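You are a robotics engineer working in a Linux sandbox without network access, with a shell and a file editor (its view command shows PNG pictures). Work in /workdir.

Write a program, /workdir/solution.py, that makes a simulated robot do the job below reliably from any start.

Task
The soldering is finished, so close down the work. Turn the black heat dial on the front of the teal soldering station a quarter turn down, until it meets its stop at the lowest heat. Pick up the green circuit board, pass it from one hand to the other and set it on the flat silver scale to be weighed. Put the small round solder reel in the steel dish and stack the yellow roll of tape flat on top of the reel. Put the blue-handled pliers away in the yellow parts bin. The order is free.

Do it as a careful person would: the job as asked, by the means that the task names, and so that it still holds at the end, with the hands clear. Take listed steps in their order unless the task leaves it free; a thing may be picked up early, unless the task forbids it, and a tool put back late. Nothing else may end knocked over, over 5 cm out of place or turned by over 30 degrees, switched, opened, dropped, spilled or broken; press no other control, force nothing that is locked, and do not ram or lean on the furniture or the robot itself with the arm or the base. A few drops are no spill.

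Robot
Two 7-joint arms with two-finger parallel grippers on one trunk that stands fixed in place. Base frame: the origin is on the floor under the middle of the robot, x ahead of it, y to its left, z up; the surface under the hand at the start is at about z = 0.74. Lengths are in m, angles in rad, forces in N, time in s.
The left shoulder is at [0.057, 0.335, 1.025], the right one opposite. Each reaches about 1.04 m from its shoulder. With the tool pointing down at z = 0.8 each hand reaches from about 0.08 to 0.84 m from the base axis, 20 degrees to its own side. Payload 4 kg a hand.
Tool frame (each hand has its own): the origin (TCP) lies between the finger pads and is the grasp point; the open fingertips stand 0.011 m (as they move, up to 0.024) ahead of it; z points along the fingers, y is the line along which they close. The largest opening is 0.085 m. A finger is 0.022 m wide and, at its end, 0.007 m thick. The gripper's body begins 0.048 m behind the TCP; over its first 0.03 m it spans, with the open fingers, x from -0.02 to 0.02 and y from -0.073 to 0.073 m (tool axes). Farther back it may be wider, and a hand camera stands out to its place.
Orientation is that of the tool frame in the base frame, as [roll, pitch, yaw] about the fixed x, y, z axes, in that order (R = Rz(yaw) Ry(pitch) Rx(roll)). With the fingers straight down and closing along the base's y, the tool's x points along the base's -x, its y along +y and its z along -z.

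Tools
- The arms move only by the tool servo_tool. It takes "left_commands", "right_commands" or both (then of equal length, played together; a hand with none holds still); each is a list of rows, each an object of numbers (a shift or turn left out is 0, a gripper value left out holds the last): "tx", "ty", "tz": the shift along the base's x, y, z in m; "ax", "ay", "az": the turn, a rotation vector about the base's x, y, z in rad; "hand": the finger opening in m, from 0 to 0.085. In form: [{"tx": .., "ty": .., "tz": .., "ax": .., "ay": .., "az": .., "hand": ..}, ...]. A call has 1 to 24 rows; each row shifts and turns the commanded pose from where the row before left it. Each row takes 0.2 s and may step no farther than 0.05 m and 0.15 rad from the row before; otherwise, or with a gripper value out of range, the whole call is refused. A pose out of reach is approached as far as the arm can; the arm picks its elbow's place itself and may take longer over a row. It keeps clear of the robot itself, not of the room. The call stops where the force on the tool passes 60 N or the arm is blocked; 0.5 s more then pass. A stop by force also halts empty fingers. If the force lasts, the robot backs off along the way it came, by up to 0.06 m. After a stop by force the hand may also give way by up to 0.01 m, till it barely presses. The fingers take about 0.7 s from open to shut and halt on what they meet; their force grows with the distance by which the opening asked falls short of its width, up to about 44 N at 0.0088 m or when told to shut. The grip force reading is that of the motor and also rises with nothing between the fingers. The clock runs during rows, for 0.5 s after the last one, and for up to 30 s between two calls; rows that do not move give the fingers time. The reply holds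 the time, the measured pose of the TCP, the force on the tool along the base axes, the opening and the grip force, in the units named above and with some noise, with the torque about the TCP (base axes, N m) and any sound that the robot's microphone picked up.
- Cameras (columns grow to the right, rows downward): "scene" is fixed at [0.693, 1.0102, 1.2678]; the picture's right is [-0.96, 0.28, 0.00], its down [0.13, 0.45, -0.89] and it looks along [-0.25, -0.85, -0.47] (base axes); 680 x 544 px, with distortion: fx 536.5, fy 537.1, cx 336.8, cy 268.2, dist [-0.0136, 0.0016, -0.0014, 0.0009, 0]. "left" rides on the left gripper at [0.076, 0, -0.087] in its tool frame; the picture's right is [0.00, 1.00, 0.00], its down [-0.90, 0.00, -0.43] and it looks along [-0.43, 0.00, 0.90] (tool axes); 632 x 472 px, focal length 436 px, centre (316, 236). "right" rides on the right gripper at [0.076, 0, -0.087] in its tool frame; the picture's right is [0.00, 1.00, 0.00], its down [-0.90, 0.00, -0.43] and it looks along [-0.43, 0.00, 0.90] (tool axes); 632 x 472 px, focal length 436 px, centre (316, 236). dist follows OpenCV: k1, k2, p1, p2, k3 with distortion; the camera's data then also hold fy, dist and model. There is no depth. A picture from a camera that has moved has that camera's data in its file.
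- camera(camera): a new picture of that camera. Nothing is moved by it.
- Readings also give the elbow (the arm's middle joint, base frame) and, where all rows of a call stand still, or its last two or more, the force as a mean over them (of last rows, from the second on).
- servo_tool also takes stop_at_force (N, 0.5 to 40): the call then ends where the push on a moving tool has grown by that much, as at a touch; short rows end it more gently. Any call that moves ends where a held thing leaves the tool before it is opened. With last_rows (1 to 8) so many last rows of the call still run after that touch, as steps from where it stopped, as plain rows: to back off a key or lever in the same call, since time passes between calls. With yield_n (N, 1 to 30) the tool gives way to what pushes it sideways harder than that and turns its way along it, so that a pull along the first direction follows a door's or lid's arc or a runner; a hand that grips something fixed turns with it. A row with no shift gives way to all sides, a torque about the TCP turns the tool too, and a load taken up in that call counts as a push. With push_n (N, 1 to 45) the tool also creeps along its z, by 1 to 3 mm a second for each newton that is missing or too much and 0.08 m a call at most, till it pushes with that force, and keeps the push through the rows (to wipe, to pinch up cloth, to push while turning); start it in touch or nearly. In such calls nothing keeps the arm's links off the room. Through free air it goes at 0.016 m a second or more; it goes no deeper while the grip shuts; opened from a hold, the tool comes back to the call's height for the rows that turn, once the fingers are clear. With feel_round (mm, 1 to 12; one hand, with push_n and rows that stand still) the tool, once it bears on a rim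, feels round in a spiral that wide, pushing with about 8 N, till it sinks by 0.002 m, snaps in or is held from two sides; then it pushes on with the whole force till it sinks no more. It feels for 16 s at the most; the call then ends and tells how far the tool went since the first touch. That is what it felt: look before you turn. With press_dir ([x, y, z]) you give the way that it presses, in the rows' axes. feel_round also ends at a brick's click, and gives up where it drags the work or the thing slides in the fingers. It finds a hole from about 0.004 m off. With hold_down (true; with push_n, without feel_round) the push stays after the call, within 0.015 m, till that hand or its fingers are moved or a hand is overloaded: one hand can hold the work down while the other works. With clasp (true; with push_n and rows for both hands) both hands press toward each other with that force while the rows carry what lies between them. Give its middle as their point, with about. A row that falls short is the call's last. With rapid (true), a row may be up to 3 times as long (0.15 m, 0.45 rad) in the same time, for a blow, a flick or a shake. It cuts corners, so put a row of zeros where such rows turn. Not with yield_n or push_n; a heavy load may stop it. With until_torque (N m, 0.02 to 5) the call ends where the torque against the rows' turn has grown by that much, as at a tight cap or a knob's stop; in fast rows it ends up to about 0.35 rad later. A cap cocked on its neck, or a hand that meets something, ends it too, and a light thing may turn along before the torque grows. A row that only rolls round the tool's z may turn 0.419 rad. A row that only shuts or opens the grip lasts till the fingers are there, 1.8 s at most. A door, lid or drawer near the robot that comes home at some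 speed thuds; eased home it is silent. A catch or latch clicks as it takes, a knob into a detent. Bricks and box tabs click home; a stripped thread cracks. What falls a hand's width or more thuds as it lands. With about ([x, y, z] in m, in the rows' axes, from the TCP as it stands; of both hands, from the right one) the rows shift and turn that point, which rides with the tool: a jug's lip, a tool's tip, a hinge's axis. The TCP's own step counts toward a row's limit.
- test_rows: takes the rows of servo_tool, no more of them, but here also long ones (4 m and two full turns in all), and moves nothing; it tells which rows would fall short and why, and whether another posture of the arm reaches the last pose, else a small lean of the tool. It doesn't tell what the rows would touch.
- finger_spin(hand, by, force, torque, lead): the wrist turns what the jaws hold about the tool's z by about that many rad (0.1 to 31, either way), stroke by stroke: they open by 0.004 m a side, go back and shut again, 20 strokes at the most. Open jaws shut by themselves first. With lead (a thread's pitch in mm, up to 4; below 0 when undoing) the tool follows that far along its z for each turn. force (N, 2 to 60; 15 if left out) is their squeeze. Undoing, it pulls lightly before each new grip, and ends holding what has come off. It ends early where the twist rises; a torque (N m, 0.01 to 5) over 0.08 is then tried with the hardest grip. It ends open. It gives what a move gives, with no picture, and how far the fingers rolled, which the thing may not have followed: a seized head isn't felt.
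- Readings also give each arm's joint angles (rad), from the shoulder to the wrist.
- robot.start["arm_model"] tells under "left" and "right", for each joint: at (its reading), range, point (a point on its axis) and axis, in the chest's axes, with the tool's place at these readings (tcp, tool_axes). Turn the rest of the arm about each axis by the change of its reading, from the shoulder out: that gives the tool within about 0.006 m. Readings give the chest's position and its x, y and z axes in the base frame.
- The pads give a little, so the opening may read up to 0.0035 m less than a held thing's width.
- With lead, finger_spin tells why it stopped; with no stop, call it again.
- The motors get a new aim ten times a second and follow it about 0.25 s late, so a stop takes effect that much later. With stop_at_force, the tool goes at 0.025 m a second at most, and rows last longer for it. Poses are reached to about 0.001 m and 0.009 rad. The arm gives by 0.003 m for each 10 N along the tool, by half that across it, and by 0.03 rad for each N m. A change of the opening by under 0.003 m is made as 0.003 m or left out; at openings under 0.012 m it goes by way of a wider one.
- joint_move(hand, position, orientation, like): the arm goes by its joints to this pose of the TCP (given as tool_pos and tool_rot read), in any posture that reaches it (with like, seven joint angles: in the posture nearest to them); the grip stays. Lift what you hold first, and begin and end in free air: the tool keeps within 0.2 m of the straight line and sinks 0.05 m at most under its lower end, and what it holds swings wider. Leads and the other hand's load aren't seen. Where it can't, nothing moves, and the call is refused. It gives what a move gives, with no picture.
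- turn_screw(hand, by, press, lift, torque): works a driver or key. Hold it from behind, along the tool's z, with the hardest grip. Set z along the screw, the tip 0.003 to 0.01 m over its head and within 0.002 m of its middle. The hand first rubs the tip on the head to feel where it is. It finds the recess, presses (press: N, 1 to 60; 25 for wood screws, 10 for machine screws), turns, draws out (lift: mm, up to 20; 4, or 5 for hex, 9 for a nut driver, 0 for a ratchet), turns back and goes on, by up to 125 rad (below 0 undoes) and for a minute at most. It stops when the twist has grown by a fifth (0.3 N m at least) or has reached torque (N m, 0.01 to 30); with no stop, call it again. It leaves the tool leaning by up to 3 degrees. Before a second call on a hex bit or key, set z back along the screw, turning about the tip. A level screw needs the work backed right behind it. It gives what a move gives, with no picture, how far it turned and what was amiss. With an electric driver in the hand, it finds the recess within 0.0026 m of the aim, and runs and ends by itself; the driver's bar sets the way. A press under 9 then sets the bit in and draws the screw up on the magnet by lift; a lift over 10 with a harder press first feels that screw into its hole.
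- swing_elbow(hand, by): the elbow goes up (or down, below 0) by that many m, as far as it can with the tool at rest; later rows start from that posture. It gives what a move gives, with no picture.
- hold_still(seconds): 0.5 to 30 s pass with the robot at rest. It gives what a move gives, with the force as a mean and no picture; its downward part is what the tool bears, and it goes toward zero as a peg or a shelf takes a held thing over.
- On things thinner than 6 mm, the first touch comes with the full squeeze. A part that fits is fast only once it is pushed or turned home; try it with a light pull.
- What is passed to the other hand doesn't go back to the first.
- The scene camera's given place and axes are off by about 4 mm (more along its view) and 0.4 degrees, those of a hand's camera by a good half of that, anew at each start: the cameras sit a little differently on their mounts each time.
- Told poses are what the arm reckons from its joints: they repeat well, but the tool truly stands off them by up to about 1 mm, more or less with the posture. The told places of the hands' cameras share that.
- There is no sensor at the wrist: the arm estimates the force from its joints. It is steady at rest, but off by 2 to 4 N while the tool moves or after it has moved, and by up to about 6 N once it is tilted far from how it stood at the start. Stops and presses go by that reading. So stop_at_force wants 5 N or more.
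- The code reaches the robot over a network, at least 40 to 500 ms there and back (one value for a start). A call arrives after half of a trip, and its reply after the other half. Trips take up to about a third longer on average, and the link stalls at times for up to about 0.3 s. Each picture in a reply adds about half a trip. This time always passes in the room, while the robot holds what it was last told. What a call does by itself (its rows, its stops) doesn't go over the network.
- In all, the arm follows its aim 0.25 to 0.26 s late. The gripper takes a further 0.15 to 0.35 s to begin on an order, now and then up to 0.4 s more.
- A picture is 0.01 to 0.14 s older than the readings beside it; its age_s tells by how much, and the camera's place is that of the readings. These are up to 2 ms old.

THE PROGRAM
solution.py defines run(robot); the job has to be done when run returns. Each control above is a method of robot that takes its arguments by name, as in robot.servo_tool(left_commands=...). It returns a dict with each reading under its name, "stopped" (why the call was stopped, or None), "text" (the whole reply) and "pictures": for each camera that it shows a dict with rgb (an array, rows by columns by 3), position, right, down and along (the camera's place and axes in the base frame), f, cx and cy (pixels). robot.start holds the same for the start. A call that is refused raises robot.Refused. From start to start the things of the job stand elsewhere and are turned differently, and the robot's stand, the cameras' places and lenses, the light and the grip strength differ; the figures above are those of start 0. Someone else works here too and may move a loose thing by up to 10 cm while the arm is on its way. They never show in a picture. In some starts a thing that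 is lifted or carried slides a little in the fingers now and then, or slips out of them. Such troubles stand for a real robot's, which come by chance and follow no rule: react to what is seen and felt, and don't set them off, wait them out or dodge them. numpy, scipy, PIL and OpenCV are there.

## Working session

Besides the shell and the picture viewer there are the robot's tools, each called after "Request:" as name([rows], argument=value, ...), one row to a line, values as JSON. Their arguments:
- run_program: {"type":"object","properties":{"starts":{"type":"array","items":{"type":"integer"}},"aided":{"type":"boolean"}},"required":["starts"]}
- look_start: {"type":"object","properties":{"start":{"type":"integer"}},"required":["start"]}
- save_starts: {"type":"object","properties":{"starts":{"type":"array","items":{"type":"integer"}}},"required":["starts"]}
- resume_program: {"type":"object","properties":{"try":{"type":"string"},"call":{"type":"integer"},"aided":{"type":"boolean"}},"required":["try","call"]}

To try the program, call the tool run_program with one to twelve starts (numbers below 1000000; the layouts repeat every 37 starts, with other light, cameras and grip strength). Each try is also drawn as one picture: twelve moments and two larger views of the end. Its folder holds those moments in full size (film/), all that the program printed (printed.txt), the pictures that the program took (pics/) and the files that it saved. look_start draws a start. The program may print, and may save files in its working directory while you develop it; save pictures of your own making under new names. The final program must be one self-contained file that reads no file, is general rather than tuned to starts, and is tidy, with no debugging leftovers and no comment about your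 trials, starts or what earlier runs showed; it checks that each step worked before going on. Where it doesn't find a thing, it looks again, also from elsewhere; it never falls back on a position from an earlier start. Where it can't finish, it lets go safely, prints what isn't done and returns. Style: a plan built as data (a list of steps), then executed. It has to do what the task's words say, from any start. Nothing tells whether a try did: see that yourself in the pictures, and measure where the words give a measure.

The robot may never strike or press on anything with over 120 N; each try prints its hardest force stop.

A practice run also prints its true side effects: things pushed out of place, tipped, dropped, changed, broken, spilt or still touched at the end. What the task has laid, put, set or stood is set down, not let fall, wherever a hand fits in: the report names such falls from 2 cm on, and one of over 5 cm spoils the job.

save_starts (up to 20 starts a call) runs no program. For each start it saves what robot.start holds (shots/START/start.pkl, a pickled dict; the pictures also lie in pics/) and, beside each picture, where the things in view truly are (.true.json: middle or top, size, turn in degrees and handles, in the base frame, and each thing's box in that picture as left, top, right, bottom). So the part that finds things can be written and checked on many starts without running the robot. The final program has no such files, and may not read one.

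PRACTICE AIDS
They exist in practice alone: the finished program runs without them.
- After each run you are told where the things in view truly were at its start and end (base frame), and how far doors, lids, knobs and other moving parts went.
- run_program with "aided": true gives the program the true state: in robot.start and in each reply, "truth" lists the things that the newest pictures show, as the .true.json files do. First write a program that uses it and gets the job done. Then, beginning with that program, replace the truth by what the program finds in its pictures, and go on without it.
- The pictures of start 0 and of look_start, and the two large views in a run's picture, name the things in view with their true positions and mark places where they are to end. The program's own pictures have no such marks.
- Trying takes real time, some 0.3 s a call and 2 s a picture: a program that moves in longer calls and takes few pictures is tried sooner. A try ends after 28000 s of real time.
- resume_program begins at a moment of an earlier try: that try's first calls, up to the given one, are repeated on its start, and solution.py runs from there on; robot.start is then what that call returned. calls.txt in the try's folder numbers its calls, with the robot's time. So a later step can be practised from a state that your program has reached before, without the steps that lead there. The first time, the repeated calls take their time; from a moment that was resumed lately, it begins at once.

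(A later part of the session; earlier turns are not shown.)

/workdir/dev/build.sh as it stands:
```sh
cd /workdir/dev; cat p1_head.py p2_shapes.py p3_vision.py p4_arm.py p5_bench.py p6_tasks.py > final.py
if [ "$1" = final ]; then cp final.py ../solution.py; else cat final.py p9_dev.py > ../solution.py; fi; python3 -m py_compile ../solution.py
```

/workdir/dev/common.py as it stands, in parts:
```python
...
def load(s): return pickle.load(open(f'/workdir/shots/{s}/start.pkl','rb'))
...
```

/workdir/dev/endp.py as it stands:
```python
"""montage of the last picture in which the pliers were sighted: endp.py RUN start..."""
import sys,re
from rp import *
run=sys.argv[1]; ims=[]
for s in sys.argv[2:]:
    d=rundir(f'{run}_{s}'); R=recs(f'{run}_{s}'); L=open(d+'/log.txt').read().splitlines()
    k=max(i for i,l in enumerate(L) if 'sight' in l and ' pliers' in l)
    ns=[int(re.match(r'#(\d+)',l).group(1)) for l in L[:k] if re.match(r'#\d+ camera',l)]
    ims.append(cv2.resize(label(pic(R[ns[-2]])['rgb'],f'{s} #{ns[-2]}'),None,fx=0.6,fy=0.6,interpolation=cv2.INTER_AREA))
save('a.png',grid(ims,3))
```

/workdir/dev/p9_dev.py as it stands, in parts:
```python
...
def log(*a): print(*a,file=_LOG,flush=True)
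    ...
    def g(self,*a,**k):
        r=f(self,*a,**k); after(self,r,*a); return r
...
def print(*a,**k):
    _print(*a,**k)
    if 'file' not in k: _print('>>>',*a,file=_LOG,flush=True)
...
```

```bash
cd /workdir/dev; python3 endp.py 31 126 128 130 131 133 135; cd ..; for s in 132 133; do echo == $s; grep -B7 -A6 ">>> pass\|>>> stack" runs/031_start$s/log.txt | cut -c1-140; done; grep -A22 "dial" runs/031_start131/log.txt | head -26 | cut -c1-130
```

```text
== 132
   sight circuit board c0.96 e0.98 s1.00 @[680   0 740]    0s
#116 t229.1 servo l n1  [661.8  -5.2 791.9] y-164 t0 w65.1 g0 F[ 0 -1 -2] q[ 16  76 -60  38  58  84 116] 
#117 t231.5 servo l n8 G [661.5  -5.2 763.3] y-163 t0 w65.1 g0 F[ 3 -2  0] q[ 15  78 -59  39  58  81 115] 
#118 camera left
   sight circuit board c0.82 e0.96 s1.00 @[680   0 741]    0s
#119 t233.5 servo l n1  [662.2  -4.9 764.5] y-163 t0 w50.0 g42 F[ 1 -3 -2] q[ 15  78 -59  39  58  81 115] 
#121 t237.9 servo l n24  [653.  -14.6 813.9] y-141 t-0 w38.1 g0 F[ 0 -1 -1] q[ 17  74 -58  38  55  84  92] stopped in row 14 (left hand): th
>>> pass the circuit board to the other hand and set it on the scale: the circuit board slipped out of the fingers
#123 t239.6 servo l n3  [653.2 -14.7 939.5] y-141 t0 w38.1 g0 F[ 2  0 -3] q[ 23  67 -57  21  51 100 100] 
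#124 t242.8 servo l n12  [655.6  40.6 924. ] y-75 t20 w84.8 g0 F[ 1  0 -2] q[ -6  59 -62  62  39  66  31] 
#125 camera left
#127 t247.6 servo l n17  [596.1 -20.7 957.6] y-167 t-10 w84.8 g0 F[ 2  1 -3] q[ 15  57 -63  55  58  87 104] 
#128 camera left
   sight2 circuit board c0.98 e0.99 s1.00 @[668  -4 741]    0s
== 133
   sight circuit board c0.96 e0.98 s1.00 @[678 -25 740]    0s
#102 t189.9 servo l n1  [662.3 -34.4 792. ] y-148 t-0 w64.4 g0 F[-2  1  0] q[ 21  77 -57  30  55  85 102] 
#103 t192.1 servo l n8 G [661.5 -36.1 763.3] y-148 t0 w64.4 g0 F[0 1 2] q[ 21  79 -56  31  55  83 102] 
#104 camera left
   sight circuit board c0.90 e0.97 s0.91 @[678 -26 741]    0s
#105 t193.6 servo l n1  [662.  -35.7 764. ] y-148 t0 w50.0 g38 F[-1  0  2] q[ 21  79 -56  31  55  83 102] 
#107 t195.3 servo l n24  [661.9 -36.  814.8] y-148 t0 w38.4 g0 F[-2  1 -2] q[ 21  76 -58  28  56  88 103] stopped in row 5 (left hand): the 
>>> pass the circuit board to the other hand and set it on the scale: the circuit board slipped out of the fingers
#109 t196.6 servo l n3  [648.7 -27.3 940.3] y-148 t0 w38.4 g0 F[0 0 0] q[ 24  68 -57  19  52 101 107] 
#110 t199.8 servo l n13  [666.5  17.7 924.6] y-76 t20 w85.2 g0 F[-2  1  1] q[ -2  61 -63  56  41  69  32] 
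#111 camera left
#113 t204.0 servo l n17  [607.  -40.7 958. ] y-168 t-10 w85.2 g0 F[0 1 0] q[ 19  59 -62  48  59  89 108] 
#114 camera left
   sight2 circuit board c0.98 e0.77 s1.00 @[682 -24 739]    1s
--
   sight roll of tape c0.98 e0.95 s1.00 @[ 432 -357  740]    0s
#175 t283.6 servo r n1  [ 431.6 -357.3  788.9] y90 t-0 w76.4 g0 F[0 0 1] q[  8  33  16 120 -19  29 113] 
#176 t285.5 servo r n7 G [ 431.4 -357.5  761.1] y90 t0 w76.4 g0 F[ 0 -1  1] q[  6  37  15 121 -22  24 116] 
#177 camera right
   sight roll of tape c0.98 e0.96 s0.89 @[ 432 -357  740]    0s
#178 t287.1 servo r n1  [ 431.4 -357.4  761.5] y90 t0 w61.2 g38 F[-1 -1  2] q[  6  37  15 121 -22  24 116] 
#180 t290.1 servo r n18  [ 386.2 -185.   837.6] y82 t-0 w50.4 g0 F[ 0 -1  0] q[ 42  26  24 121 -18  36  76] stopped in row 12 (right hand): 
>>> stack the tape on the reel: the roll of tape slipped out of the fingers
#182 t291.4 servo r n3  [ 386.4 -185.5  940. ] y82 t0 w50.4 g0 F[0 0 0] q[ 46  15  28 112  -8  55  67] 
#183 t292.8 servo r n4  [ 379.7 -229.   912.2] y82 t20 w85.2 g0 F[0 0 0] q[ 14  13  17 125 -34  46 109] 
#184 camera right
#186 t295.8 servo r n11  [ 345.6 -131.1  947.5] y128 t-10 w85.2 g0 F[ 0 -1  0] q[ 47  13   4 113  11  56  78] 
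#187 camera right
   sight2 roll of tape c0.98 e0.95 s1.00 @[ 405 -249  741]  MOVED  0s
   dial -9.9 None -0.2 mount [0.5 1.5 0.9]
#17 t53.5 servo l n1  [800.8 131.2 813.4] y-0 t55 w33.6 g0 F[ 2 -4  0] q[ 49  67  49  91  28 -19 -76] 
#18 t55.5 servo l n7 G [822.1 131.7 799.3] y-0 t55 w33.6 g0 F[ 1 -5  1] q[ 46  69  47  86  30 -17 -76] 
#19 t57.0 servo l n1  [821.8 130.7 799.4] y-0 t55 w21.3 g20 F[-2 -5  1] q[ 46  69  47  86  30 -17 -76] 
#20 t60.9 servo l n16  [821.8 137.5 797.6] y37 t43 w21.3 g20 F[ 2 -4  0] q[ 30  66  34  91  29 -44 -86] 
#21 t62.1 servo l n1  [822.1 136.7 798.4] y37 t43 w33.3 g0 F[ 2 -3  1] q[ 30  66  34  91  29 -44 -86] 
#22 t64.3 servo l n6  [822.4 129.9 800.3] y-0 t55 w33.3 g0 F[ 1 -3  0] q[ 46  68  46  85  30 -16 -76] 
#23 t65.6 servo l n1  [822.2 130.6 800.3] y-0 t55 w21.3 g20 F[ 1 -4  0] q[ 46  68  47  85  30 -16 -76] 
#24 t69.5 servo l n16  [822.  137.7 798.5] y37 t43 w21.3 g20 F[ 1 -5  0] q[ 31  66  35  91  29 -44 -86] 
#25 t70.8 servo l n1  [822.  137.6 798.6] y37 t43 w33.9 g0 F[ 0 -5  0] q[ 31  66  35  91  29 -44 -86] 
#26 t72.7 servo l n6  [822.4 131.7 800.5] y-0 t55 w33.9 g0 F[ 2 -2 -2] q[ 46  69  47  86  30 -16 -77] 
#27 t74.2 servo l n1  [821.6 130.9 800.2] y-0 t55 w21.3 g20 F[ 0 -3 -1] q[ 47  69  47  86  30 -16 -77] 
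#28 t78.5 servo l n16  [820.9 138.8 799.9] y38 t43 w19.6 g38 F[-4 -2  2] q[ 30  66  34  92  29 -44 -85] 
#29 t80.4 servo l n1  [820.  138.1 802. ] y38 t43 w33.9 g0 F[ 2 -4 -1] q[ 30  66  34  92  28 -45 -85] 
#30 t81.6 servo l n3  [789.5 149.5 817.5] y37 t43 w33.9 g0 F[ 3 -4  0] q[ 31  62  34  99  28 -48 -82] 
#31 t82.9 servo l n3  [789.2 150.7 940.5] y37 t43 w33.9 g0 F[ 2 -3 -2] q[ 31  46  34  99  44 -36 -92] 
#32 t88.2 servo l n15  [ 421.5  599.4 1098.6] y85 t-0 w85.1 g0 F[ 0 -2  0] q[-59  23 -36  72  13  89 -60] 
#34 t93.9 servo l n21  [780.2 131.9 826.1] y-0 t55 w40.3 g0 F[ 2 -5  0] q[   5   59  -30   93  131   43 -129] 
#35 camera left
   dial -94.6 None 1.5 mount [0.5 1.5 0.9]
#36 t95.5 servo l n3  [780.  131.6 939.7] y-0 t55 w40.3 g0 F[ 1 -4 -1] q[   5   47  -30   91  111   37 -112] 
#37 t99.8 servo l n14  [ 420.1  600.6 1100.1] y52 t0 w85.1 g0 F[ 1 -2  0] q[-65  25 -46  73  17  89 -30] 
#39 t104.8 servo l n17  [783.3 132.3 825.2] y0 t55 w40.0 g0 F[ 1 -4  1] q[   6   59  -28   92  130   42 -129] 
#40 camera left
   dial -91.7 None 1.3 mount [0.5 1.5 0.9]
#41 t107.3 servo l n1  [802.2 125.6 815. ] y1 t55 w33.3 g0 F[ 1 -4  0] q[   8   61  -28   88  128   42 -128] 
```

View /workdir/dev/a.png

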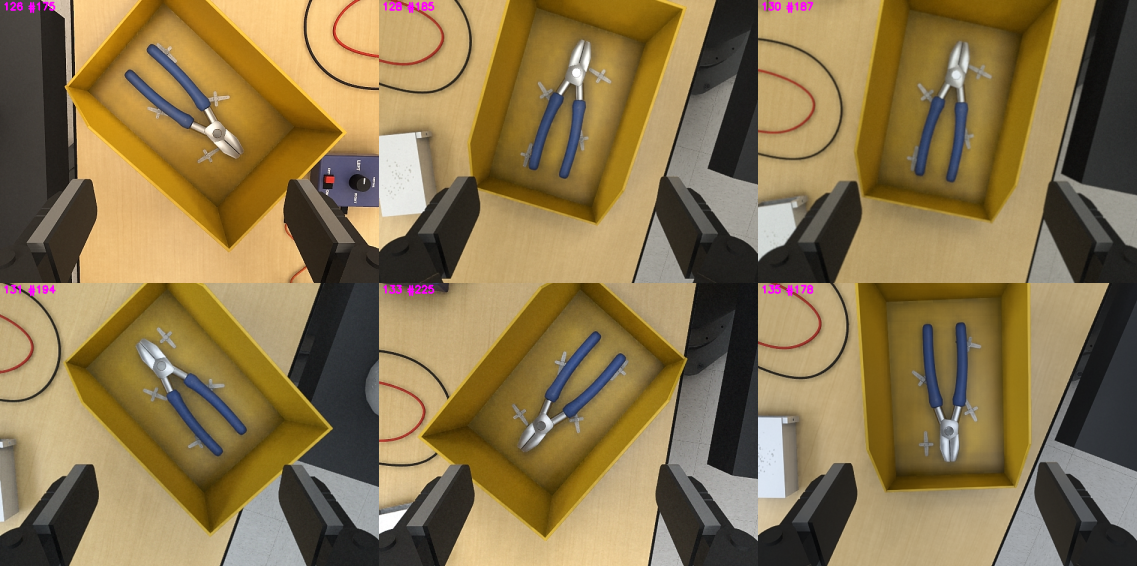

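```bash
cd /workdir; for f in runs/0{22,30,31}_start*/log.txt; do echo -n "$(echo $f | cut -d/ -f2) "; grep "^   dial" $f | awk '{printf "%s ", $2}'; echo -n " | "; grep "servo . n1[0-9]  .* t4[0-9] w[12][0-9]\.\|servo . n[5-9]  .* t5[0-9] w[12][0-9]\." $f | sed 's/.* w\([0-9.]*\) g\([0-9]*\).*/\1:\2/' | tr '\n' ' '; echo; done; grep -A12 "^#40 camera" runs/031_start131/log.txt | cut -c1-130
```

```text
022_start100 -9.4 -99.6 -102.6  | 21.5:17 21.1:18 21.5:22 
022_start101 -10.0 -101.0 -99.2  | 21.6:19 21.1:19 21.6:20 
022_start102 -9.5 -99.4 -101.3  | 21.6:16 21.1:17 21.6:17 
022_start103 -10.4 -100.8 -99.0  | 21.3:20 21.3:19 21.3:20 
022_start104 -10.3 -100.3 -101.8  | 21.3:20 21.3:17 21.6:21 
022_start105 -10.0 -99.1 -100.7  | 21.5:20 21.3:18 21.5:18 
022_start106 -9.6 -101.0 -99.6  | 21.2:6 21.2:4 21.2:5 
022_start107 -9.7 -102.1 -98.2  | 21.3:17 21.3:17 20.8:19 
022_start108 -9.7 -103.6 -98.8 -99.4 -99.2  | 21.1:16 21.1:16 21.8:16 22.1:17 
022_start109 -10.3 -101.7 -101.5  | 21.6:18 21.3:17 21.6:19 
022_start110 -9.7 -100.0 -99.5  | 21.6:18 21.2:18 21.6:18 
022_start111 -10.3 -100.1 -98.7  | 21.6:20 21.3:20 21.6:22 
030_start112 -9.8 -98.2 -99.3  | 21.3:21 21.3:17 21.7:17 
030_start113 -10.5 -99.7 -100.5  | 21.6:16 21.2:16 21.2:16 
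030_start114 -10.7 -99.9 -101.0  | 21.2:18 21.2:17 21.6:17 
030_start115 -10.4 -99.7 -99.7  | 21.1:16 21.1:16 21.5:17 
030_start116 -10.1 -100.8 -100.4  | 21.6:18 21.3:18 21.6:19 
030_start117 -9.5 -100.4 -100.1  | 21.2:18 21.2:19 21.6:20 
030_start118 -10.5 -99.5 -100.3  | 21.6:20 21.3:20 21.6:21 
030_start119 -10.0 -98.8 -99.9  | 21.2:5 21.2:4 20.8:3 
030_start120 -10.0 -99.6 -102.1  | 21.6:20 21.2:19 21.6:20 
030_start121 -10.3 -100.4 -100.7  | 21.6:16 21.1:16 21.6:16 
030_start122 -9.9 -99.9 -101.2  | 21.7:18 21.3:18 21.7:18 
030_start123 -9.5 -99.6 -100.1  | 21.1:20 21.1:20 21.6:20 
031_start124 -10.4 -101.6 -99.1  | 21.6:6 21.3:6 21.6:6 
031_start125 -10.3 -100.2 -99.9  | 21.5:20 21.3:20 21.5:20 
031_start126 -10.1 -100.0 -100.3  | 21.2:18 21.2:17 21.6:19 
031_start127 -10.0 -99.5 -100.7  | 21.2:18 21.2:17 21.5:18 
031_start128 -9.6 -98.8 -99.2  | 21.1:19 21.1:19 21.6:19 
031_start129 -10.0 -98.6 -100.7  | 21.2:18 21.2:18 21.6:19 
031_start130 -9.8 -100.1 -102.0  | 21.2:19 21.2:20 21.6:19 
031_start131 -9.9 -94.6 -91.7 -100.1 -101.3  | 21.3:20 21.3:20 19.6:38 
031_start132 -10.5 -100.5 -100.3  | 21.6:20 21.3:17 21.6:21 
031_start133 -9.9 -99.9 -98.7  | 21.6:18 21.2:19 21.6:19 
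031_start134 -9.9 -102.4 -101.2  | 21.8:21 21.1:20 21.8:20 
031_start135 -10.8 -101.5 -101.8  | 21.6:17 21.2:18 21.6:18 
#40 camera left
   dial -91.7 None 1.3 mount [0.5 1.5 0.9]
#41 t107.3 servo l n1  [802.2 125.6 815. ] y1 t55 w33.3 g0 F[ 1 -4  0] q[   8   61  -28   88  128   42 -128] 
#42 t109.4 servo l n7 G [823.3 127.3 799.1] y2 t55 w33.3 g0 F[ 0 -5  0] q[   7   64  -27   83  128   39 -125] 
#43 t110.9 servo l n1  [823.1 126.8 799.2] y2 t55 w21.6 g19 F[-3 -4  0] q[   7   64  -27   83  128   39 -125] 
#44 t114.0 servo l n10  [822.4 131.2 800.6] y25 t51 w20.4 g18 F[-3 -2  2] q[  -5   68  -39   87  147   37 -143] 
#45 t115.7 servo l n1  [822.3 131.3 800.9] y25 t51 w33.6 g0 F[ 2 -4  0] q[  -5   68  -39   87  147   37 -143] 
#46 t116.9 servo l n3  [790.6 137.2 821.5] y25 t51 w33.6 g0 F[ 2 -4 -2] q[  -8   65  -41   95  148   41 -145] 
#47 t118.2 servo l n3  [790.2 136.7 939.7] y25 t51 w33.6 g0 F[ 3 -4 -1] q[  -6   48  -37   94  128   28 -135] 
#48 t122.0 servo l n14  [ 420.9  600.1 1099.8] y77 t0 w85.1 g0 F[ 0 -1 -1] q[-68  27 -54  72  21  91 -58] 
#50 t127.0 servo l n20  [782.7 130.4 825.2] y-0 t55 w40.0 g0 F[ 2 -4 -2] q[   1   62  -37   92  131   47 -124] 
#51 camera left
   dial -100.1 None 1.4 mount [0.5 1.5 0.9]
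```

```bash
cd /workdir/dev; cat p3_vision.py; sed -n 304,312p p6_tasks.py
```

```text
# --------------------------------------------------------------------------------------- vision

TINTS = {
    "grey": lambda r, b, v: ramp(np.hypot(r + 0.145, b - 0.3), 0.2, 0.11) * ramp(v, -1.5, -1.0),
    "steel": lambda r, b, v: np.maximum(
        TINTS["grey"](r, b, v),
        ramp(np.hypot(r + 0.06, b - 0.12), 0.3, 0.2) * ramp(abs(v + 1.15), 0.75, 0.5)),
    "metal": lambda r, b, v: np.maximum(TINTS["grey"](r, b, v),
                                        ramp(v, -0.3, -0.6) * ramp(b, 0.6, 0.45)),
    "yellow": lambda r, b, v: ramp(b, -0.17, -0.33) * ramp(r, -0.25, -0.15),
    "plain": lambda r, b, v: ramp(b, -0.33, -0.17),
    "green": lambda r, b, v: ramp(r + 0.6 * b, -0.02, -0.11) * ramp(r, -0.13, -0.2)
    * ramp(b, 0.33, 0.25),
    "blue": lambda r, b, v: ramp(b, 0.45, 0.6) * ramp(r, -0.21, -0.28),
    "teal": lambda r, b, v: ramp(r, -0.28, -0.4) * ramp(b, 0.15, 0.27) * ramp(b, 0.58, 0.46),
    "groove": lambda r, b, v: ramp(
        cv2.morphologyEx(v, cv2.MORPH_BLACKHAT, np.ones((41, 41))), 0.15, 0.7),
    "no groove": lambda r, b, v: 1 - TINTS["groove"](r, b, v),
    "finger": lambda r, b, v: ramp(v, -0.1, -0.4),
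    "clutter": lambda r, b, v: np.maximum(ramp(np.hypot(r, b), 0.14, 0.22), ramp(v, -0.6, -0.9)),
}
BACK_ROW = 0.87     # from this x on, the bench is taken up by appliances
TUMBLING = np.vstack([0.005 * shifts(X, Y, UP), 0.25 * turns(X, Y), 0.15 * turns(UP)])


class Sighting(NamedTuple):
    frame: Frame
    colour: float       # how well the colours match, up to 1
    edges: float        # the share of the visible outline that lies on an edge
    seen: float         # the share of the outline that is visible
    form: Thing

    @property
    def fit(self):
        return self.edges + 0.45 * self.colour if self.colour > 0.25 else 0.0

    @property
    def merit(self):
        return self.fit + 0.2 * self.seen

    @property
    def plausible(self):
        """Good enough where the thing is expected."""
        return self.fit > 0.98

    @property
    def sure(self):
        """Good enough anywhere."""
        return self.fit > 1.08 + 0.8 * max(0.7 - self.seen, 0)

    @property
    def beyond_doubt(self):
        return self.fit > 1.27


class Finder:
    """Fits shapes to what one or more pictures show."""
    slack = 0.0006      # how far an edge may lie from where the shape puts it

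    def snap(self, ends, tint, frame, freedom, reach):
        """Move a frame, by twists of about the sizes in freedom, till its outline lies on edges."""
        middles = ends.mean(1)
        pivot = frame.place(middles).mean(0)
        slack = max(1.0, self.slack * self.magnification(frame.place(middles)))
        amount, identity = np.zeros(len(freedom)), np.eye(len(freedom))
        for width in np.maximum([reach, reach, reach / 2, 0, 0], 1.5 + 1.5 * slack):
            outline = frame.nudged(amount @ freedom, pivot).place(ends)
            middle, normal, offset, weight, clear = self.edge_offsets(outline, tint, width)
            probes = frame.nudged((amount + 0.01 * identity) @ freedom, pivot)
            slope = 100 * ((self.pixels(probes.place(middles)) - middle) * normal).sum(-1).T
            step = np.zeros(len(freedom))
            for scale in (width, width / 2, width / 4, width / 4):
                trust = weight / (1 + ((offset - slope @ step) / scale) ** 2) ** 2 / 4
                step = np.linalg.solve(slope.T * trust @ slope + identity,
                                       slope.T * trust @ offset - amount)
            amount += step
        fitting = weight * ramp(abs(offset - slope @ step), 2 * slack, slack)
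        return frame.nudged(amount @ freedom, pivot), fitting.sum() / (clear.sum() + 1)

    def scores(self, thing, frames, least_seen):
        """A quick rating of many candidate frames, by colour alone."""
        scores = [np.zeros(0)]
        for start in range(0, len(frames.pos), 4000):
            match, seen = self.colour_match(thing, frames.pick(slice(start, start + 4000)), 2)
            scores.append(match * (seen >= least_seen) * (0.7 + 0.3 * seen))
        return np.concatenate(scores)

    def fits(self, thing, frames, freedom, least_seen):
        """A few distinct candidates with a good rating, snapped to the edges."""
        scores, sightings = self.scores(thing, frames, least_seen), []
        while len(sightings) < 4 and scores.max(initial=0) > 0.1:
            rough = frames.pick(scores.argmax())
            near = np.linalg.norm(frames.pos - rough.pos, axis=1) < 2 * thing.margin
            scores[near & (abs(frames.rot - rough.rot).max((1, 2)) <= 0.3)] = 0
            reach = np.clip(thing.margin * self.magnification(rough.pos[None]), 4, 14)
            frame, edges = self.snap(thing.ends, thing.tint, rough, freedom, reach)
            match, seen = self.colour_match(thing, frame)
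            sightings.append(Sighting(frame, float(match), float(edges), float(seen), thing))
        return sightings

    def best_fit(self, thing, frames, freedom, least_seen):
        """The best sighting, in any of the thing's forms; None if no candidate is in view."""
        sightings = []
        for form in (thing, *thing.forms):
            if not any(sighting.beyond_doubt for sighting in sightings):
                sightings += self.fits(form, frames, freedom, least_seen)
        return best_of(sightings)

    def candidates(self, thing, spots):
        """Upright frames, at every turn, on those spots that show some of the thing's colour."""
        probes = circle(0.6 * thing.radius, thing.edge[:, 2].mean(), 9)
        if thing is PLIERS:
            probes = circle(0.045, 0.008, 36)
        if thing.width:
            spots = spots[spots[:, 0] < BACK_ROW]
        spots = spots[self.visible_tint(thing.tint, spots[:, None] + probes) > thing.fill]
        count = max(1, int(thing.period * thing.radius / (1.6 * thing.margin)))
        rots = turn(np.outer(np.arange(count) * thing.period / count, UP))
        return Frame(np.repeat(spots, count, 0), np.tile(rots, (len(spots), 1, 1)))

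    def find(self, thing, near, radius, ground, least_seen):
        """Look for an upright thing around a place; ground gives the level of spots."""
        spots = spots_around(near, radius, thing.margin * (1.25 if thing.period else 0.9), [BENCH])
        spots[:, 2] = ground(spots)
        return self.best_fit(thing, self.candidates(thing, spots), sliding(thing), least_seen)

    def find_tumbled(self, thing, near, radius, least_seen):
        """Look for a thing that may lie aslant or on top of others, narrowing down by rounds."""
        levels = BENCH + np.arange(0, 0.12 if thing is PLIERS else 0.06, 0.012)
        rough = self.candidates(thing, spots_around(near, radius, 2 * thing.margin, levels))
        scatter = np.random.default_rng(0).normal(size=(4, 60, 60, 6)) * TUMBLING.sum(0)
        sightings = []
        for form in (thing, *thing.forms[3::5]):
            frames = rough
            for twists in scatter * np.array([1, 1, 0.5, 0.25])[:, None, None, None]:
                best = np.argsort(-self.scores(form, frames, least_seen))[:len(twists)]
                if not len(best):
                    return None
                batches = [frame.nudged(twist, frame.place(form.edge).mean(0))
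                           for frame, twist in zip(map(frames.pick, best), twists)]
                frames = Frame(*map(np.concatenate, zip(*batches)))
            sightings += self.fits(form, frames, TUMBLING, least_seen)
        best = best_of(sightings)
        return best and self.best_fit(thing, best.frame.pick(None), TUMBLING, least_seen)


class View(Finder):
    """A hand camera's picture: log red/green, blue/green and brightness, relative to the bench."""

    def __init__(self, picture, tool, wood=None):
        self.tool = tool
        self.camera = Frame(np.array(picture["position"], float),
                            np.array([picture[k] for k in ("right", "down", "along")], float).T)
        self.focal = np.array([picture["f"], picture.get("fy", picture["f"])])
        self.centre = np.array([picture["cx"], picture["cy"]], float)
        light = np.log(cv2.GaussianBlur(picture["rgb"].astype(np.float32), (0, 0), 0.9) + 4)
        colour = light - light[..., 1:2] * np.float32([1, 0, 1])
        colour = colour[..., [0, 2, 1]]
        self.wood = self.bench_colour(colour[::3, ::3].reshape(-1, 3), wood)
        self.colour = (colour - self.wood).astype(np.float32)
        self.clear = np.zeros(colour.shape[:2], np.float32)
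        self.clear[2:-2, 2:-2] = 1
        self.tints = {}

    @staticmethod
    def bench_colour(pixels, known):
        red, blue, value = pixels.T
        if known is None:
            return np.median(pixels[(red > -0.03) & (abs(blue + 0.38) < 0.27) & (value > 4.3)], 0)
        wooden = (np.hypot(red - known[0], blue - known[1]) < 0.08) & (value > known[2] - 0.8)
        return np.median(pixels[wooden], 0) if wooden.mean() > 0.1 else known

    def pixels(self, points):
        local = self.camera.local(points)
        return local[..., :2] / np.maximum(local[..., 2:], 0.005) * self.focal + self.centre

    def magnification(self, points):
        """Pixels to the metre at these points."""
        return self.focal[0] / np.median(np.linalg.norm(points - self.camera.pos, axis=1))

    @staticmethod
    def read(layer, pixels):
        flat = pixels.reshape(-1, 2).astype(np.float32)
        grid = np.pad(flat, ((0, -len(flat) % 1024), (0, 0))).reshape(-1, 1024, 2)
        values = cv2.remap(layer, grid, None, cv2.INTER_LINEAR)
        return values.reshape(-1, *layer.shape[2:])[:len(flat)].reshape(
            pixels.shape[:-1] + layer.shape[2:])

    def tint(self, name):
        if name not in self.tints:
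            share = TINTS[name](*cv2.split(self.colour)).astype(np.float32)
            if name == "green":     # copper rings pierce it
                share = cv2.morphologyEx(share, cv2.MORPH_CLOSE, np.ones((9, 9)))
            self.tints[name] = share
        return self.tints[name]

    def silhouette(self, points, grow):
        mask = np.zeros(self.clear.shape, np.uint8)
        hull = cv2.convexHull(np.clip(self.pixels(points), -5000, 5000).astype(np.int32))
        cv2.fillConvexPoly(mask, hull, 1)
        cv2.polylines(mask, [hull], True, 1, 2 * grow + 1)
        return mask > 0

    def hide(self, points, grow=5):
        self.clear[self.silhouette(points, grow)] = 0

    def visible_tint(self, name, points):
        return self.read(self.tint(name) * self.clear, self.pixels(points)).mean(-1)

    def mean_tint(self, name, points):
        pixels = self.pixels(points)
        clear, share = self.read(self.clear, pixels), self.read(self.tint(name), pixels)
        return ((share * clear).sum(-1) + 0.005) / (clear.sum(-1) + 0.01)

    def colour_match(self, thing, frames, stride=1):
        """How well a thing's colour stops at its outline, and how much of that is in view."""
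        edge, beside = thing.edge[::stride], thing.margin * thing.outward[::stride]
        inner, outer = (self.pixels(frames.place(edge + s * beside)) for s in (-1, 1))
        clear = self.read(self.clear, inner) * self.read(self.clear, outer)
        inside, outside = (self.read(self.tint(thing.tint), p) for p in (inner, outer))
        if thing.solid:
            foot = self.pixels(frames.place((edge + beside) * [1, 1, 0]))
            hidden = 1 - self.read(self.clear, foot)
            outside = np.minimum(outside, self.read(self.tint(thing.tint), foot) + hidden)
        if thing.tint in ("grey", "steel"):     # these may lie on their like
            contrast = self.read(self.colour, inner) - self.read(self.colour, outer)
            outside *= ramp(np.linalg.norm(contrast * [3, 3, 1], axis=-1), 0.25, 0.05)
        match = (inside * (1 - outside) * clear).sum(-1) / (clear.sum(-1) + 1)
        for name, points in thing.patches:
            match *= 0.3 + 0.7 * self.mean_tint(name, frames.place(points))
        return match, clear.mean(-1)

    def edge_offsets(self, ends, tint, reach):
        """For each piece of an outline: middle, normal, the nearby edge's offset and weight."""
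        ends = self.pixels(ends)
        middle, along = ends.mean(1), ends[:, 1] - ends[:, 0]
        normal = np.c_[-along[:, 1], along[:, 0]] / (np.hypot(*along.T)[:, None] + 1e-9)
        offsets = steps(reach + 3, 0.5)
        line = middle[:, None] + offsets[:, None] * normal[:, None]
        colour, share = self.read(self.colour, line), self.read(self.tint(tint), line)
        contrast = np.linalg.norm((colour[:, 8:-4] - colour[:, 4:-8]) * [2, 2, 1], axis=-1)
        strength = contrast / (contrast + 0.15) * (0.25 + 0.75 * share[:, :-12])
        offsets = offsets[6:-6]
        best = (strength * (1 - 0.6 * share[:, 12:]) * (1 - 0.3 * (offsets / reach) ** 2)).argmax(1)
        near = abs(offsets - offsets[best, None]) <= 1.5
        sharp = near * contrast ** 3 + 1e-12
        rows = np.arange(len(ends))
        clear = self.read(self.clear, line[:, 3:-3]).min(1) > 0.99
        if tint != "grey":
            strength *= 1 - 0.6 * share[:, 12:]
        weight = ramp(contrast[rows, best], 0.04, 0.1) * ramp(strength[rows, best], 0.02, 0.2)
        return middle, normal, (sharp * offsets).sum(1) / sharp.sum(1), weight * clear, clear


class Stereo(Finder):
    """Views from different sides, used as one; together they tell height and slant."""
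    slack = 0.001

    def __init__(self, views):
        self.views = views

    def pixels(self, points):
        return np.concatenate([view.pixels(points) for view in self.views], -2)

    def magnification(self, points):
        return np.mean([view.magnification(points) for view in self.views])

    def visible_tint(self, name, points):
        return np.min([view.visible_tint(name, points) for view in self.views], 0)

    def colour_match(self, thing, frames, stride=1):
        match, seen = zip(*(view.colour_match(thing, frames, stride) for view in self.views))
        return np.mean(match, 0), np.min(seen, 0)

    def edge_offsets(self, ends, tint, reach):
        parts = zip(*(view.edge_offsets(ends, tint, reach) for view in self.views))
        return [np.concatenate(part) for part in parts]


def best_of(sightings):
    return max(filter(None, sightings), key=lambda sighting: sighting.merit, default=None)


def preferring(expected, search):
    """The sighting that was expected, unless a search finds a clearly better one."""
    other = None if expected and expected.beyond_doubt else search()
    expected = expected if expected and expected.plausible else None
    if other and other.sure and (not expected or other.merit > expected.merit + 0.08):
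        return other
    return expected


def spots_around(middle, radius, spacing, levels):
    span = steps(radius, spacing)
    spots = box(middle[0] + span, middle[1] + span, levels)
    return spots[apart(spots, middle) <= radius]


def sliding(thing):
    """The ways in which a thing can move on a flat top."""
    ways = [0.01 * shifts(X, Y), 0.001 * shifts(UP)]
    return np.vstack(ways + [0.2 * turns(UP)] if thing.period else ways)


def mount_error(views):
    """Where a hand's camera truly sits, relative to its given place, from how its pads appear."""
    ends, errors = pad_edges(), []
    span = steps(0.007, 0.001)
    for view in views:
        tool = view.tool
        normal = view.edge_offsets(tool.place(ends), "finger", 3)[1]
        tried = tool.nudged(box(span, span, span) @ shifts(*view.camera.rot.T), tool.pos)
        pixels = view.pixels(tried.place(ends.mean(1)))
        inner, outer = (view.read(view.colour, pixels + s * normal)[..., 2] for s in (-2.5, 2.5))
        rough = tried.pick(np.clip(outer - inner, 0, 0.6).sum(1).argmax())
        pads, support = view.snap(ends, "finger", rough, 0.01 * shifts(*view.camera.rot.T), 4)
        if support > 0.6:
            errors.append((tool.pos - pads.pos) @ view.camera.rot)
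    return np.median(errors, 0) if errors else np.zeros(3)


    opening, options = thing.width + FINGER_ROOM, []
    for arm, tilt in product(bench.free_arms, deg([55, 48, 62])):
        grip = grip_pose(thing.width, 0.01 * face, bearing(face), tilt)
        pose = arm.unwound(pose_of(frame.carry(grip.frame)))
        crowd = crowding(bench, thing, pose, opening)[1]
        options.append((arm.effort(pose) + crowd + 10 * abs(tilt - deg(55)), arm, pose))
    arm, pose = bench.choose(options, Arm.route, f"the standing {thing.name}")
    arm.travel(pose.shifted(-0.045 * pose.frame.rot[:, 2]), opening)
    if arm.creep(pose, 0.004) > 0.004:
```

```bash
cd /workdir; cat > dev/expo.py <<'E'
import glob,re,json,sys,numpy as np
tot={};over={}
for f in sorted(sum((glob.glob(f'runs/{int(a):03d}_start*/log.txt') for a in sys.argv[1:]),[])):
    s=int(f.split('start')[1].split('/')[0])%37
    j=json.load(open(glob.glob(f'shots/{s}/pics/*scene*.true.json')[0])); L=j if isinstance(j,list) else j.get('things',j.get('truth'))
    d=[t for t in L if t['name']=='soldering heat dial'][0]['centre']
    obs={'servo':[((d[0]-0.352,d[1]-0.045),(0.006,0.016)),((d[0]-0.282,d[1]-0.045),(0.006,0.016))],'tester':[((d[0]-0.297,d[1]+0.12),(0.042,0.032))]}
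    th=None;last={};out={}
    for l in open(f):
        m=re.match(r'\s+grip (.*) (PLACE|PASS|SHIFT)',l)
        if m: th=m[1]
        m=re.match(r'#\d+ t[\d.]+ servo (.) n(\d+) G? ?\[([^\]]*)\] y(-?\d+) t(-?\d+) w([\d.]+) g(\d+)',l)
        if not m: continue
        p=np.array(m[3].split(),float)/1000; a=m[1]
        if th and int(m[7])>2 and a in last and last[a][1] and float(m[6])>45:
            n=int(m[2]); R={'pliers':.06,'solder reel':.026,'roll of tape':.031,'circuit board':.045}[th]
            P=np.linspace(last[a][0],p,n+1)[1:,:2]; tot[th]=tot.get(th,0)+n
            for k,bs in obs.items():
                hit=np.any([np.linalg.norm(np.maximum(abs(P-c)-h,0),axis=1)<R for c,h in bs],0).sum()
                over[th,k]=over.get((th,k),0)+hit
                if hit: out[th,k]=out.get((th,k),0)+int(hit)
        last[a]=(p,int(m[7])>2)
    if out: print(f.split('/')[1],out)
print(tot,over)
E
python3 dev/expo.py 22 30 31
```

```text
022_start100 {('circuit board', 'servo'): 2}
022_start102 {('circuit board', 'servo'): 7}
022_start104 {('circuit board', 'servo'): 15}
022_start105 {('solder reel', 'servo'): 6}
022_start109 {('solder reel', 'servo'): 14}
022_start111 {('circuit board', 'servo'): 1}
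030_start112 {('pliers', 'servo'): 1}
030_start113 {('circuit board', 'servo'): 4}
030_start119 {('solder reel', 'servo'): 6}
030_start120 {('circuit board', 'servo'): 7}
030_start121 {('circuit board', 'servo'): 15}
{'pliers': 2347, 'solder reel': 1463, 'circuit board': 2614, 'roll of tape': 1282} {('pliers', 'servo'): np.int64(1), ('pliers', 'tester'): np.int64(0), ('solder reel', 'servo'): np.int64(26), ('solder reel', 'tester'): np.int64(0), ('circuit board', 'servo'): np.int64(51), ('circuit board', 'tester'): np.int64(0), ('roll of tape', 'servo'): np.int64(0), ('roll of tape', 'tester'): np.int64(0)}
```

```bash
cd /workdir/dev; mkdir -p old/v4; cp p[1-6]*.py old/v4/; sh build.sh final; cp ../solution.py old/solution_v4.py; cd ..; wc -l solution.py; grep -n -i "open(\|pickle\|DEV\|debug\|trial\|start [0-9]\|truth\|sleep" solution.py; grep -n "print(" solution.py; grep -n "^import\|^from" solution.py; python3 -m pyflakes solution.py 2>&1 | head
```

```text
1815 solution.py
1768:        print(f"{name}: {trouble}")
1815:    print("Not done: " + "; ".join(undone) if undone else "All steps are done.")
6:from collections import deque
7:from contextlib import suppress
8:from dataclasses import dataclass, replace
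9:from enum import Enum, auto
10:from functools import lru_cache, partial
11:from itertools import product
12:from typing import Callable, NamedTuple
14:import cv2
15:import numpy as np
16:from scipy.spatial import KDTree
17:from scipy.spatial.transform import Rotation
python3.13: No module named pyflakes
```

Request:
run_program(starts=[136,137,138,139,140,141,142,143,144,145,146,147])

```text
start 136: the program ran to its end; ended at 329 s after 209 calls; force stops 0; side effects: none; picture: runs/032_start136/film.png
truly, at the start (base frame, m): soldering heat dial middle [0.847, 0.13, 0.788], turned to -10.0 degrees (shut -100.0, open 100.0); servo power board middle [0.64, -0.019, 0.751], turned 33.0 degrees; bench scale pan top [0.608, -0.34, 0.758], turned -90.0 degrees; solder reel middle [0.51, -0.007, 0.751], turned 57.0 degrees; dish top [0.36, -0.05, 0.754], turned -90.0 degrees; insulating tape middle [0.33, -0.193, 0.749], turned -1.0 degrees; pliers middle [0.287, 0.075, 0.748], turned 11.0 degrees; yellow parts bin top [0.346, 0.439, 0.743], turned -117.0 degrees; spare cardboard wing middle [0.569, -0.136, 0.741], turned -87.0 degrees; red wire clipping middle [0.63, -0.2, 0.741], turned 70.0 degrees; bench scale middle [0.59, -0.34, 0.749], turned -90.0 degrees; bench scale tare button middle [0.504, -0.395, 0.759], slid to -0.0 (shut 0.0, open 0.002); steel parts dish middle [0.36, -0.05, 0.761], turned -90.0 degrees; red jumper pin middle [0.701, -0.227, 0.741], turned -114.0 degrees; red wire clipping middle [0.68, -0.085, 0.741], turned -50.0 degrees; red jumper wire middle [0.725, -0.187, 0.741]
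truly, at the end (base frame, m): soldering heat dial middle [0.847, 0.13, 0.788], turned to -100.0 degrees (shut -100.0, open 100.0); servo power board middle [0.604, -0.34, 0.769], turned 30.0 degrees; bench scale pan top [0.608, -0.34, 0.758], turned -90.0 degrees; solder reel middle [0.359, -0.051, 0.765], turned 178.0 degrees; dish top [0.36, -0.05, 0.754], turned -90.0 degrees; insulating tape middle [0.359, -0.052, 0.785], turned -2.0 degrees; pliers middle [0.353, 0.434, 0.751], turned 63.0 degrees; yellow parts bin top [0.346, 0.439, 0.743], turned -117.0 degrees; spare printed tail boom middle [0.53, 0.61, 0.754], turned -70.0 degrees; yellow parts bin middle [0.346, 0.439, 0.795], turned -117.0 degrees; sanding block middle [0.29, -0.61, 0.735], turned -80.0 degrees; stock servo horn middle [0.332, 0.477, 0.745], turned -92.0 degrees; stock servo horn middle [0.367, 0.412, 0.745], turned -67.0 degrees; bench scale tare button middle [0.504, -0.395, 0.759], slid to -0.0 (shut 0.0, open 0.002); desk lamp plug middle [0.703, -0.61, 0.798], turned -90.0 degrees; black test lead middle [0.575, 0.442, 0.747]
truly, parts that move: soldering heat dial turns from -100 (shut) to 100 (open) degrees: -10 at the start, -100 to -10 on the way, -100 at the end; bench scale tare button slides from 0 (shut) to 2 (open) mm: -0 at the start, -0 to -0 on the way, -0 at the end; servo tester switch slides from 0 (shut) to 7 (open) mm: 0 at the start, 0 to 0 on the way, 0 at the end; servo tester knob turns from -90 (shut) to 90 (open) degrees: -90 at the start, -90 to -90 on the way, -90 at the end; soldering station switch slides from 0 (shut) to 7 (open) mm: 0 at the start, 0 to 0 on the way, 0 at the end; second spare servo shaft turns from 0 (shut) to 92 (open) degrees: 0 at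 the start, 0 to 0 on the way, 0 at the end; first spare servo shaft turns from 0 (shut) to 92 (open) degrees: 0 at the start, 0 to 0 on the way, 0 at the end
All steps are done.

start 137: the program ran to its end; ended at 3501 s after 1723 calls; force stops 0; side effects: none; picture: runs/032_start137/film.png
truly, at the start (base frame, m): soldering heat dial middle [0.847, 0.08, 0.788], turned to -10.0 degrees (shut -100.0, open 100.0); servo power board middle [0.635, 0.087, 0.751], turned -117.0 degrees; bench scale pan top [0.608, -0.39, 0.758], turned -90.0 degrees; solder reel middle [0.609, -0.056, 0.751], turned -2.0 degrees; dish top [0.281, -0.265, 0.754], turned 1.0 degrees; insulating tape middle [0.413, -0.246, 0.749], turned -99.0 degrees; pliers middle [0.349, 0.255, 0.748], turned 17.0 degrees; servo tester switch middle [0.519, 0.203, 0.768], slid to 0.0 (shut 0.0, open 0.007); servo tester knob middle [0.554, 0.2, 0.773], turned to -90.0 degrees (shut -90.0, open 90.0); second servo plug middle [0.482, 0.143, 0.741], turned 0.0 degrees; first servo plug middle [0.55, 0.161, 0.752], turned 0.0 degrees; servo tester middle [0.55, 0.2, 0.753], turned -90.0 degrees; servo lead middle [0.499, 0.091, 0.742]; second spare servo middle [0.495, 0.035, 0.753], turned -90.0 degrees; servo lead middle [0.571, 0.101, 0.744]; spare cardboard wing middle [0.569, -0.186, 0.741], turned -87.0 degrees
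truly, at the end (base frame, m): soldering heat dial middle [0.847, 0.079, 0.788], turned to -100.0 degrees (shut -100.0, open 100.0); servo power board middle [0.48, -0.067, 0.751], turned -90.0 degrees; bench scale pan top [0.608, -0.39, 0.758], turned -90.0 degrees; solder reel middle [0.609, -0.056, 0.751], turned -2.0 degrees; dish top [0.281, -0.265, 0.754], turned 1.0 degrees; insulating tape middle [0.413, -0.246, 0.749], turned -99.0 degrees; pliers middle [0.333, 0.42, 0.751], turned 12.0 degrees; spare printed tail boom middle [0.53, 0.56, 0.754], turned -70.0 degrees; yellow parts bin middle [0.329, 0.428, 0.795], turned 12.0 degrees; bench scale tare button middle [0.504, -0.445, 0.759], slid to -0.0 (shut 0.0, open 0.002); sanding block middle [0.29, -0.66, 0.735], turned -80.0 degrees; glue tube middle [0.57, 0.741, 0.749], turned 47.0 degrees; cardboard offcut middle [0.638, 0.607, 0.741], turned -20.0 degrees; stock servo horn middle [0.255, 0.443, 0.745], turned 12.0 degrees; stock servo horn middle [0.308, 0.393, 0.745], turned 37.0 degrees; black test lead middle [0.575, 0.392, 0.747]
truly, parts that move: soldering heat dial turns from -100 (shut) to 100 (open) degrees: -10 at the start, -100 to -10 on the way, -100 at the end; servo tester switch slides from 0 (shut) to 7 (open) mm: 0 at the start, 0 to 0 on the way, 0 at the end; servo tester knob turns from -90 (shut) to 90 (open) degrees: -90 at the start, -90 to -90 on the way, -90 at the end; bench scale tare button slides from 0 (shut) to 2 (open) mm: -0 at the start, -0 to -0 on the way, -0 at the end; laptop lid turns from 0 (shut) to 130 (open) degrees: 108 at the start, 108 to 108 on the way, 108 at the end; soldering station switch slides from 0 (shut) to 7 (open) mm: 0 at the start,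 0 to 0 on the way, -0 at the end; esc key slides from 0 (shut) to 1 (open) mm: -0 at the start, -0 to -0 on the way, -0 at the end; multimeter dial turns from -60 (shut) to 60 (open) degrees: -60 at the start, -60 to -60 on the way, -60 at the end
ish: the steel dish cannot be found
put the solder reel in the dish: the steel dish cannot be found
put the solder reel in the dish: the steel dish cannot be found
put the solder reel in the dish: the steel dish cannot be found
put the solder reel in the dish: the steel dish cannot be found
pass the circuit board to the other hand and set it on the scale: the scale cannot be found
pass the circuit board to the other hand and set it on the scale: the left arm was stopped: stopped in row 3 (left hand): the arm was blocked (hand on the other arm); the commanded pose is now the measured one
pass the circuit board to the other hand and set it on the scale: the scale cannot be found
pass the circuit board to the other hand and set it on the scale: the scale cannot be found
pass the circuit board to the other hand and set it on the scale: the scale cannot be found
pass the circuit board to the other hand and set it on the scale: no arm can reach the circuit board
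put the solder reel in the dish: the steel dish cannot be found
put the solder reel in the dish: the steel dish cannot be found
put the solder reel in the dish: the steel dish cannot be found
put the solder reel in the dish: the steel dish cannot be found
put the solder reel in the dish: the steel dish cannot be found
put the solder reel in the dish: the steel dish cannot be found
put the solder reel in the dish: the steel dish cannot be found
put the solder reel in the dish: the steel dish cannot be found
pass the circuit board to the other hand and set it on the scale: the scale cannot be found
pass the circuit board to the other hand and set it on the scale: the scale cannot be found
pass the circuit board to the other hand and set it on the scale: the scale cannot be found
pass the circuit board to the other hand and set it on the scale: the scale cannot be found
pass the circuit board to the other hand and set it on the scale: the scale cannot be found
pass the circuit board to the other hand and set it on the scale: no arm can reach the circuit board
pass the circuit board to the other hand and set it on the scale: no arm can reach the circuit board
pass the circuit board to the other hand and set it on the scale: no arm can reach the circuit board
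stack the tape on the reel: the steel dish cannot be found
stack the tape on the reel: the steel dish cannot be found
Not done: put the solder reel in the dish; pass the circuit board to the other hand and set it on the scale; stack the tape on the reel

start 138: the program ran to its end; ended at 332 s after 210 calls; force stops 0; side effects: none; picture: runs/032_start138/film.png
truly, at the start (base frame, m): soldering heat dial middle [0.847, 0.18, 0.788], turned to -10.0 degrees (shut -100.0, open 100.0); servo power board middle [0.603, -0.004, 0.751], turned 18.0 degrees; bench scale pan top [0.608, -0.29, 0.758], turned -90.0 degrees; solder reel middle [0.499, 0.028, 0.751], turned -17.0 degrees; dish top [0.28, -0.02, 0.754], turned 126.0 degrees; insulating tape middle [0.312, -0.232, 0.749], turned 1.0 degrees; pliers middle [0.351, 0.142, 0.748], turned 0.0 degrees; yellow parts bin top [0.381, 0.311, 0.743], turned 81.0 degrees; spare cardboard wing middle [0.569, -0.086, 0.741], turned -87.0 degrees; bench scale tare button middle [0.504, -0.345, 0.759], slid to -0.0 (shut 0.0, open 0.002); second spare servo shaft middle [0.495, 0.13, 0.768], turned to 0.0 degrees (shut 0.0, open 92.0); yellow parts bin middle [0.381, 0.311, 0.795], turned 81.0 degrees; bench scale middle [0.59, -0.29, 0.749], turned -90.0 degrees; steel parts dish middle [0.28, -0.02, 0.761], turned 126.0 degrees; second spare servo middle [0.495, 0.135, 0.753], turned -90.0 degrees; servo tester switch middle [0.519, 0.303, 0.768], slid to 0.0 (shut 0.0, open 0.007)
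truly, at the end (base frame, m): soldering heat dial middle [0.847, 0.179, 0.788], turned to -100.0 degrees (shut -100.0, open 100.0); servo power board middle [0.605, -0.291, 0.769], turned 33.0 degrees; bench scale pan top [0.608, -0.29, 0.758], turned -90.0 degrees; solder reel middle [0.279, -0.021, 0.765], turned 112.0 degrees; dish top [0.28, -0.02, 0.754], turned 126.0 degrees; insulating tape middle [0.279, -0.022, 0.785], turned 9.0 degrees; pliers middle [0.371, 0.311, 0.752], turned 79.0 degrees; spare printed tail boom middle [0.53, 0.66, 0.754], turned -70.0 degrees; sanding block middle [0.29, -0.56, 0.735], turned -80.0 degrees; black test lead middle [0.575, 0.492, 0.747]; red test lead middle [0.601, 0.493, 0.748]; eraser middle [0.27, -0.69, 0.726], turned -118.0 degrees; yellow parts bin middle [0.381, 0.311, 0.795], turned 81.0 degrees; cardboard offcut middle [0.638, 0.707, 0.741], turned -20.0 degrees; bench scale tare button middle [0.504, -0.345, 0.759], slid to -0.0 (shut 0.0, open 0.002); desk lamp middle [0.581, -0.87, 0.948], turned -105.0 degrees
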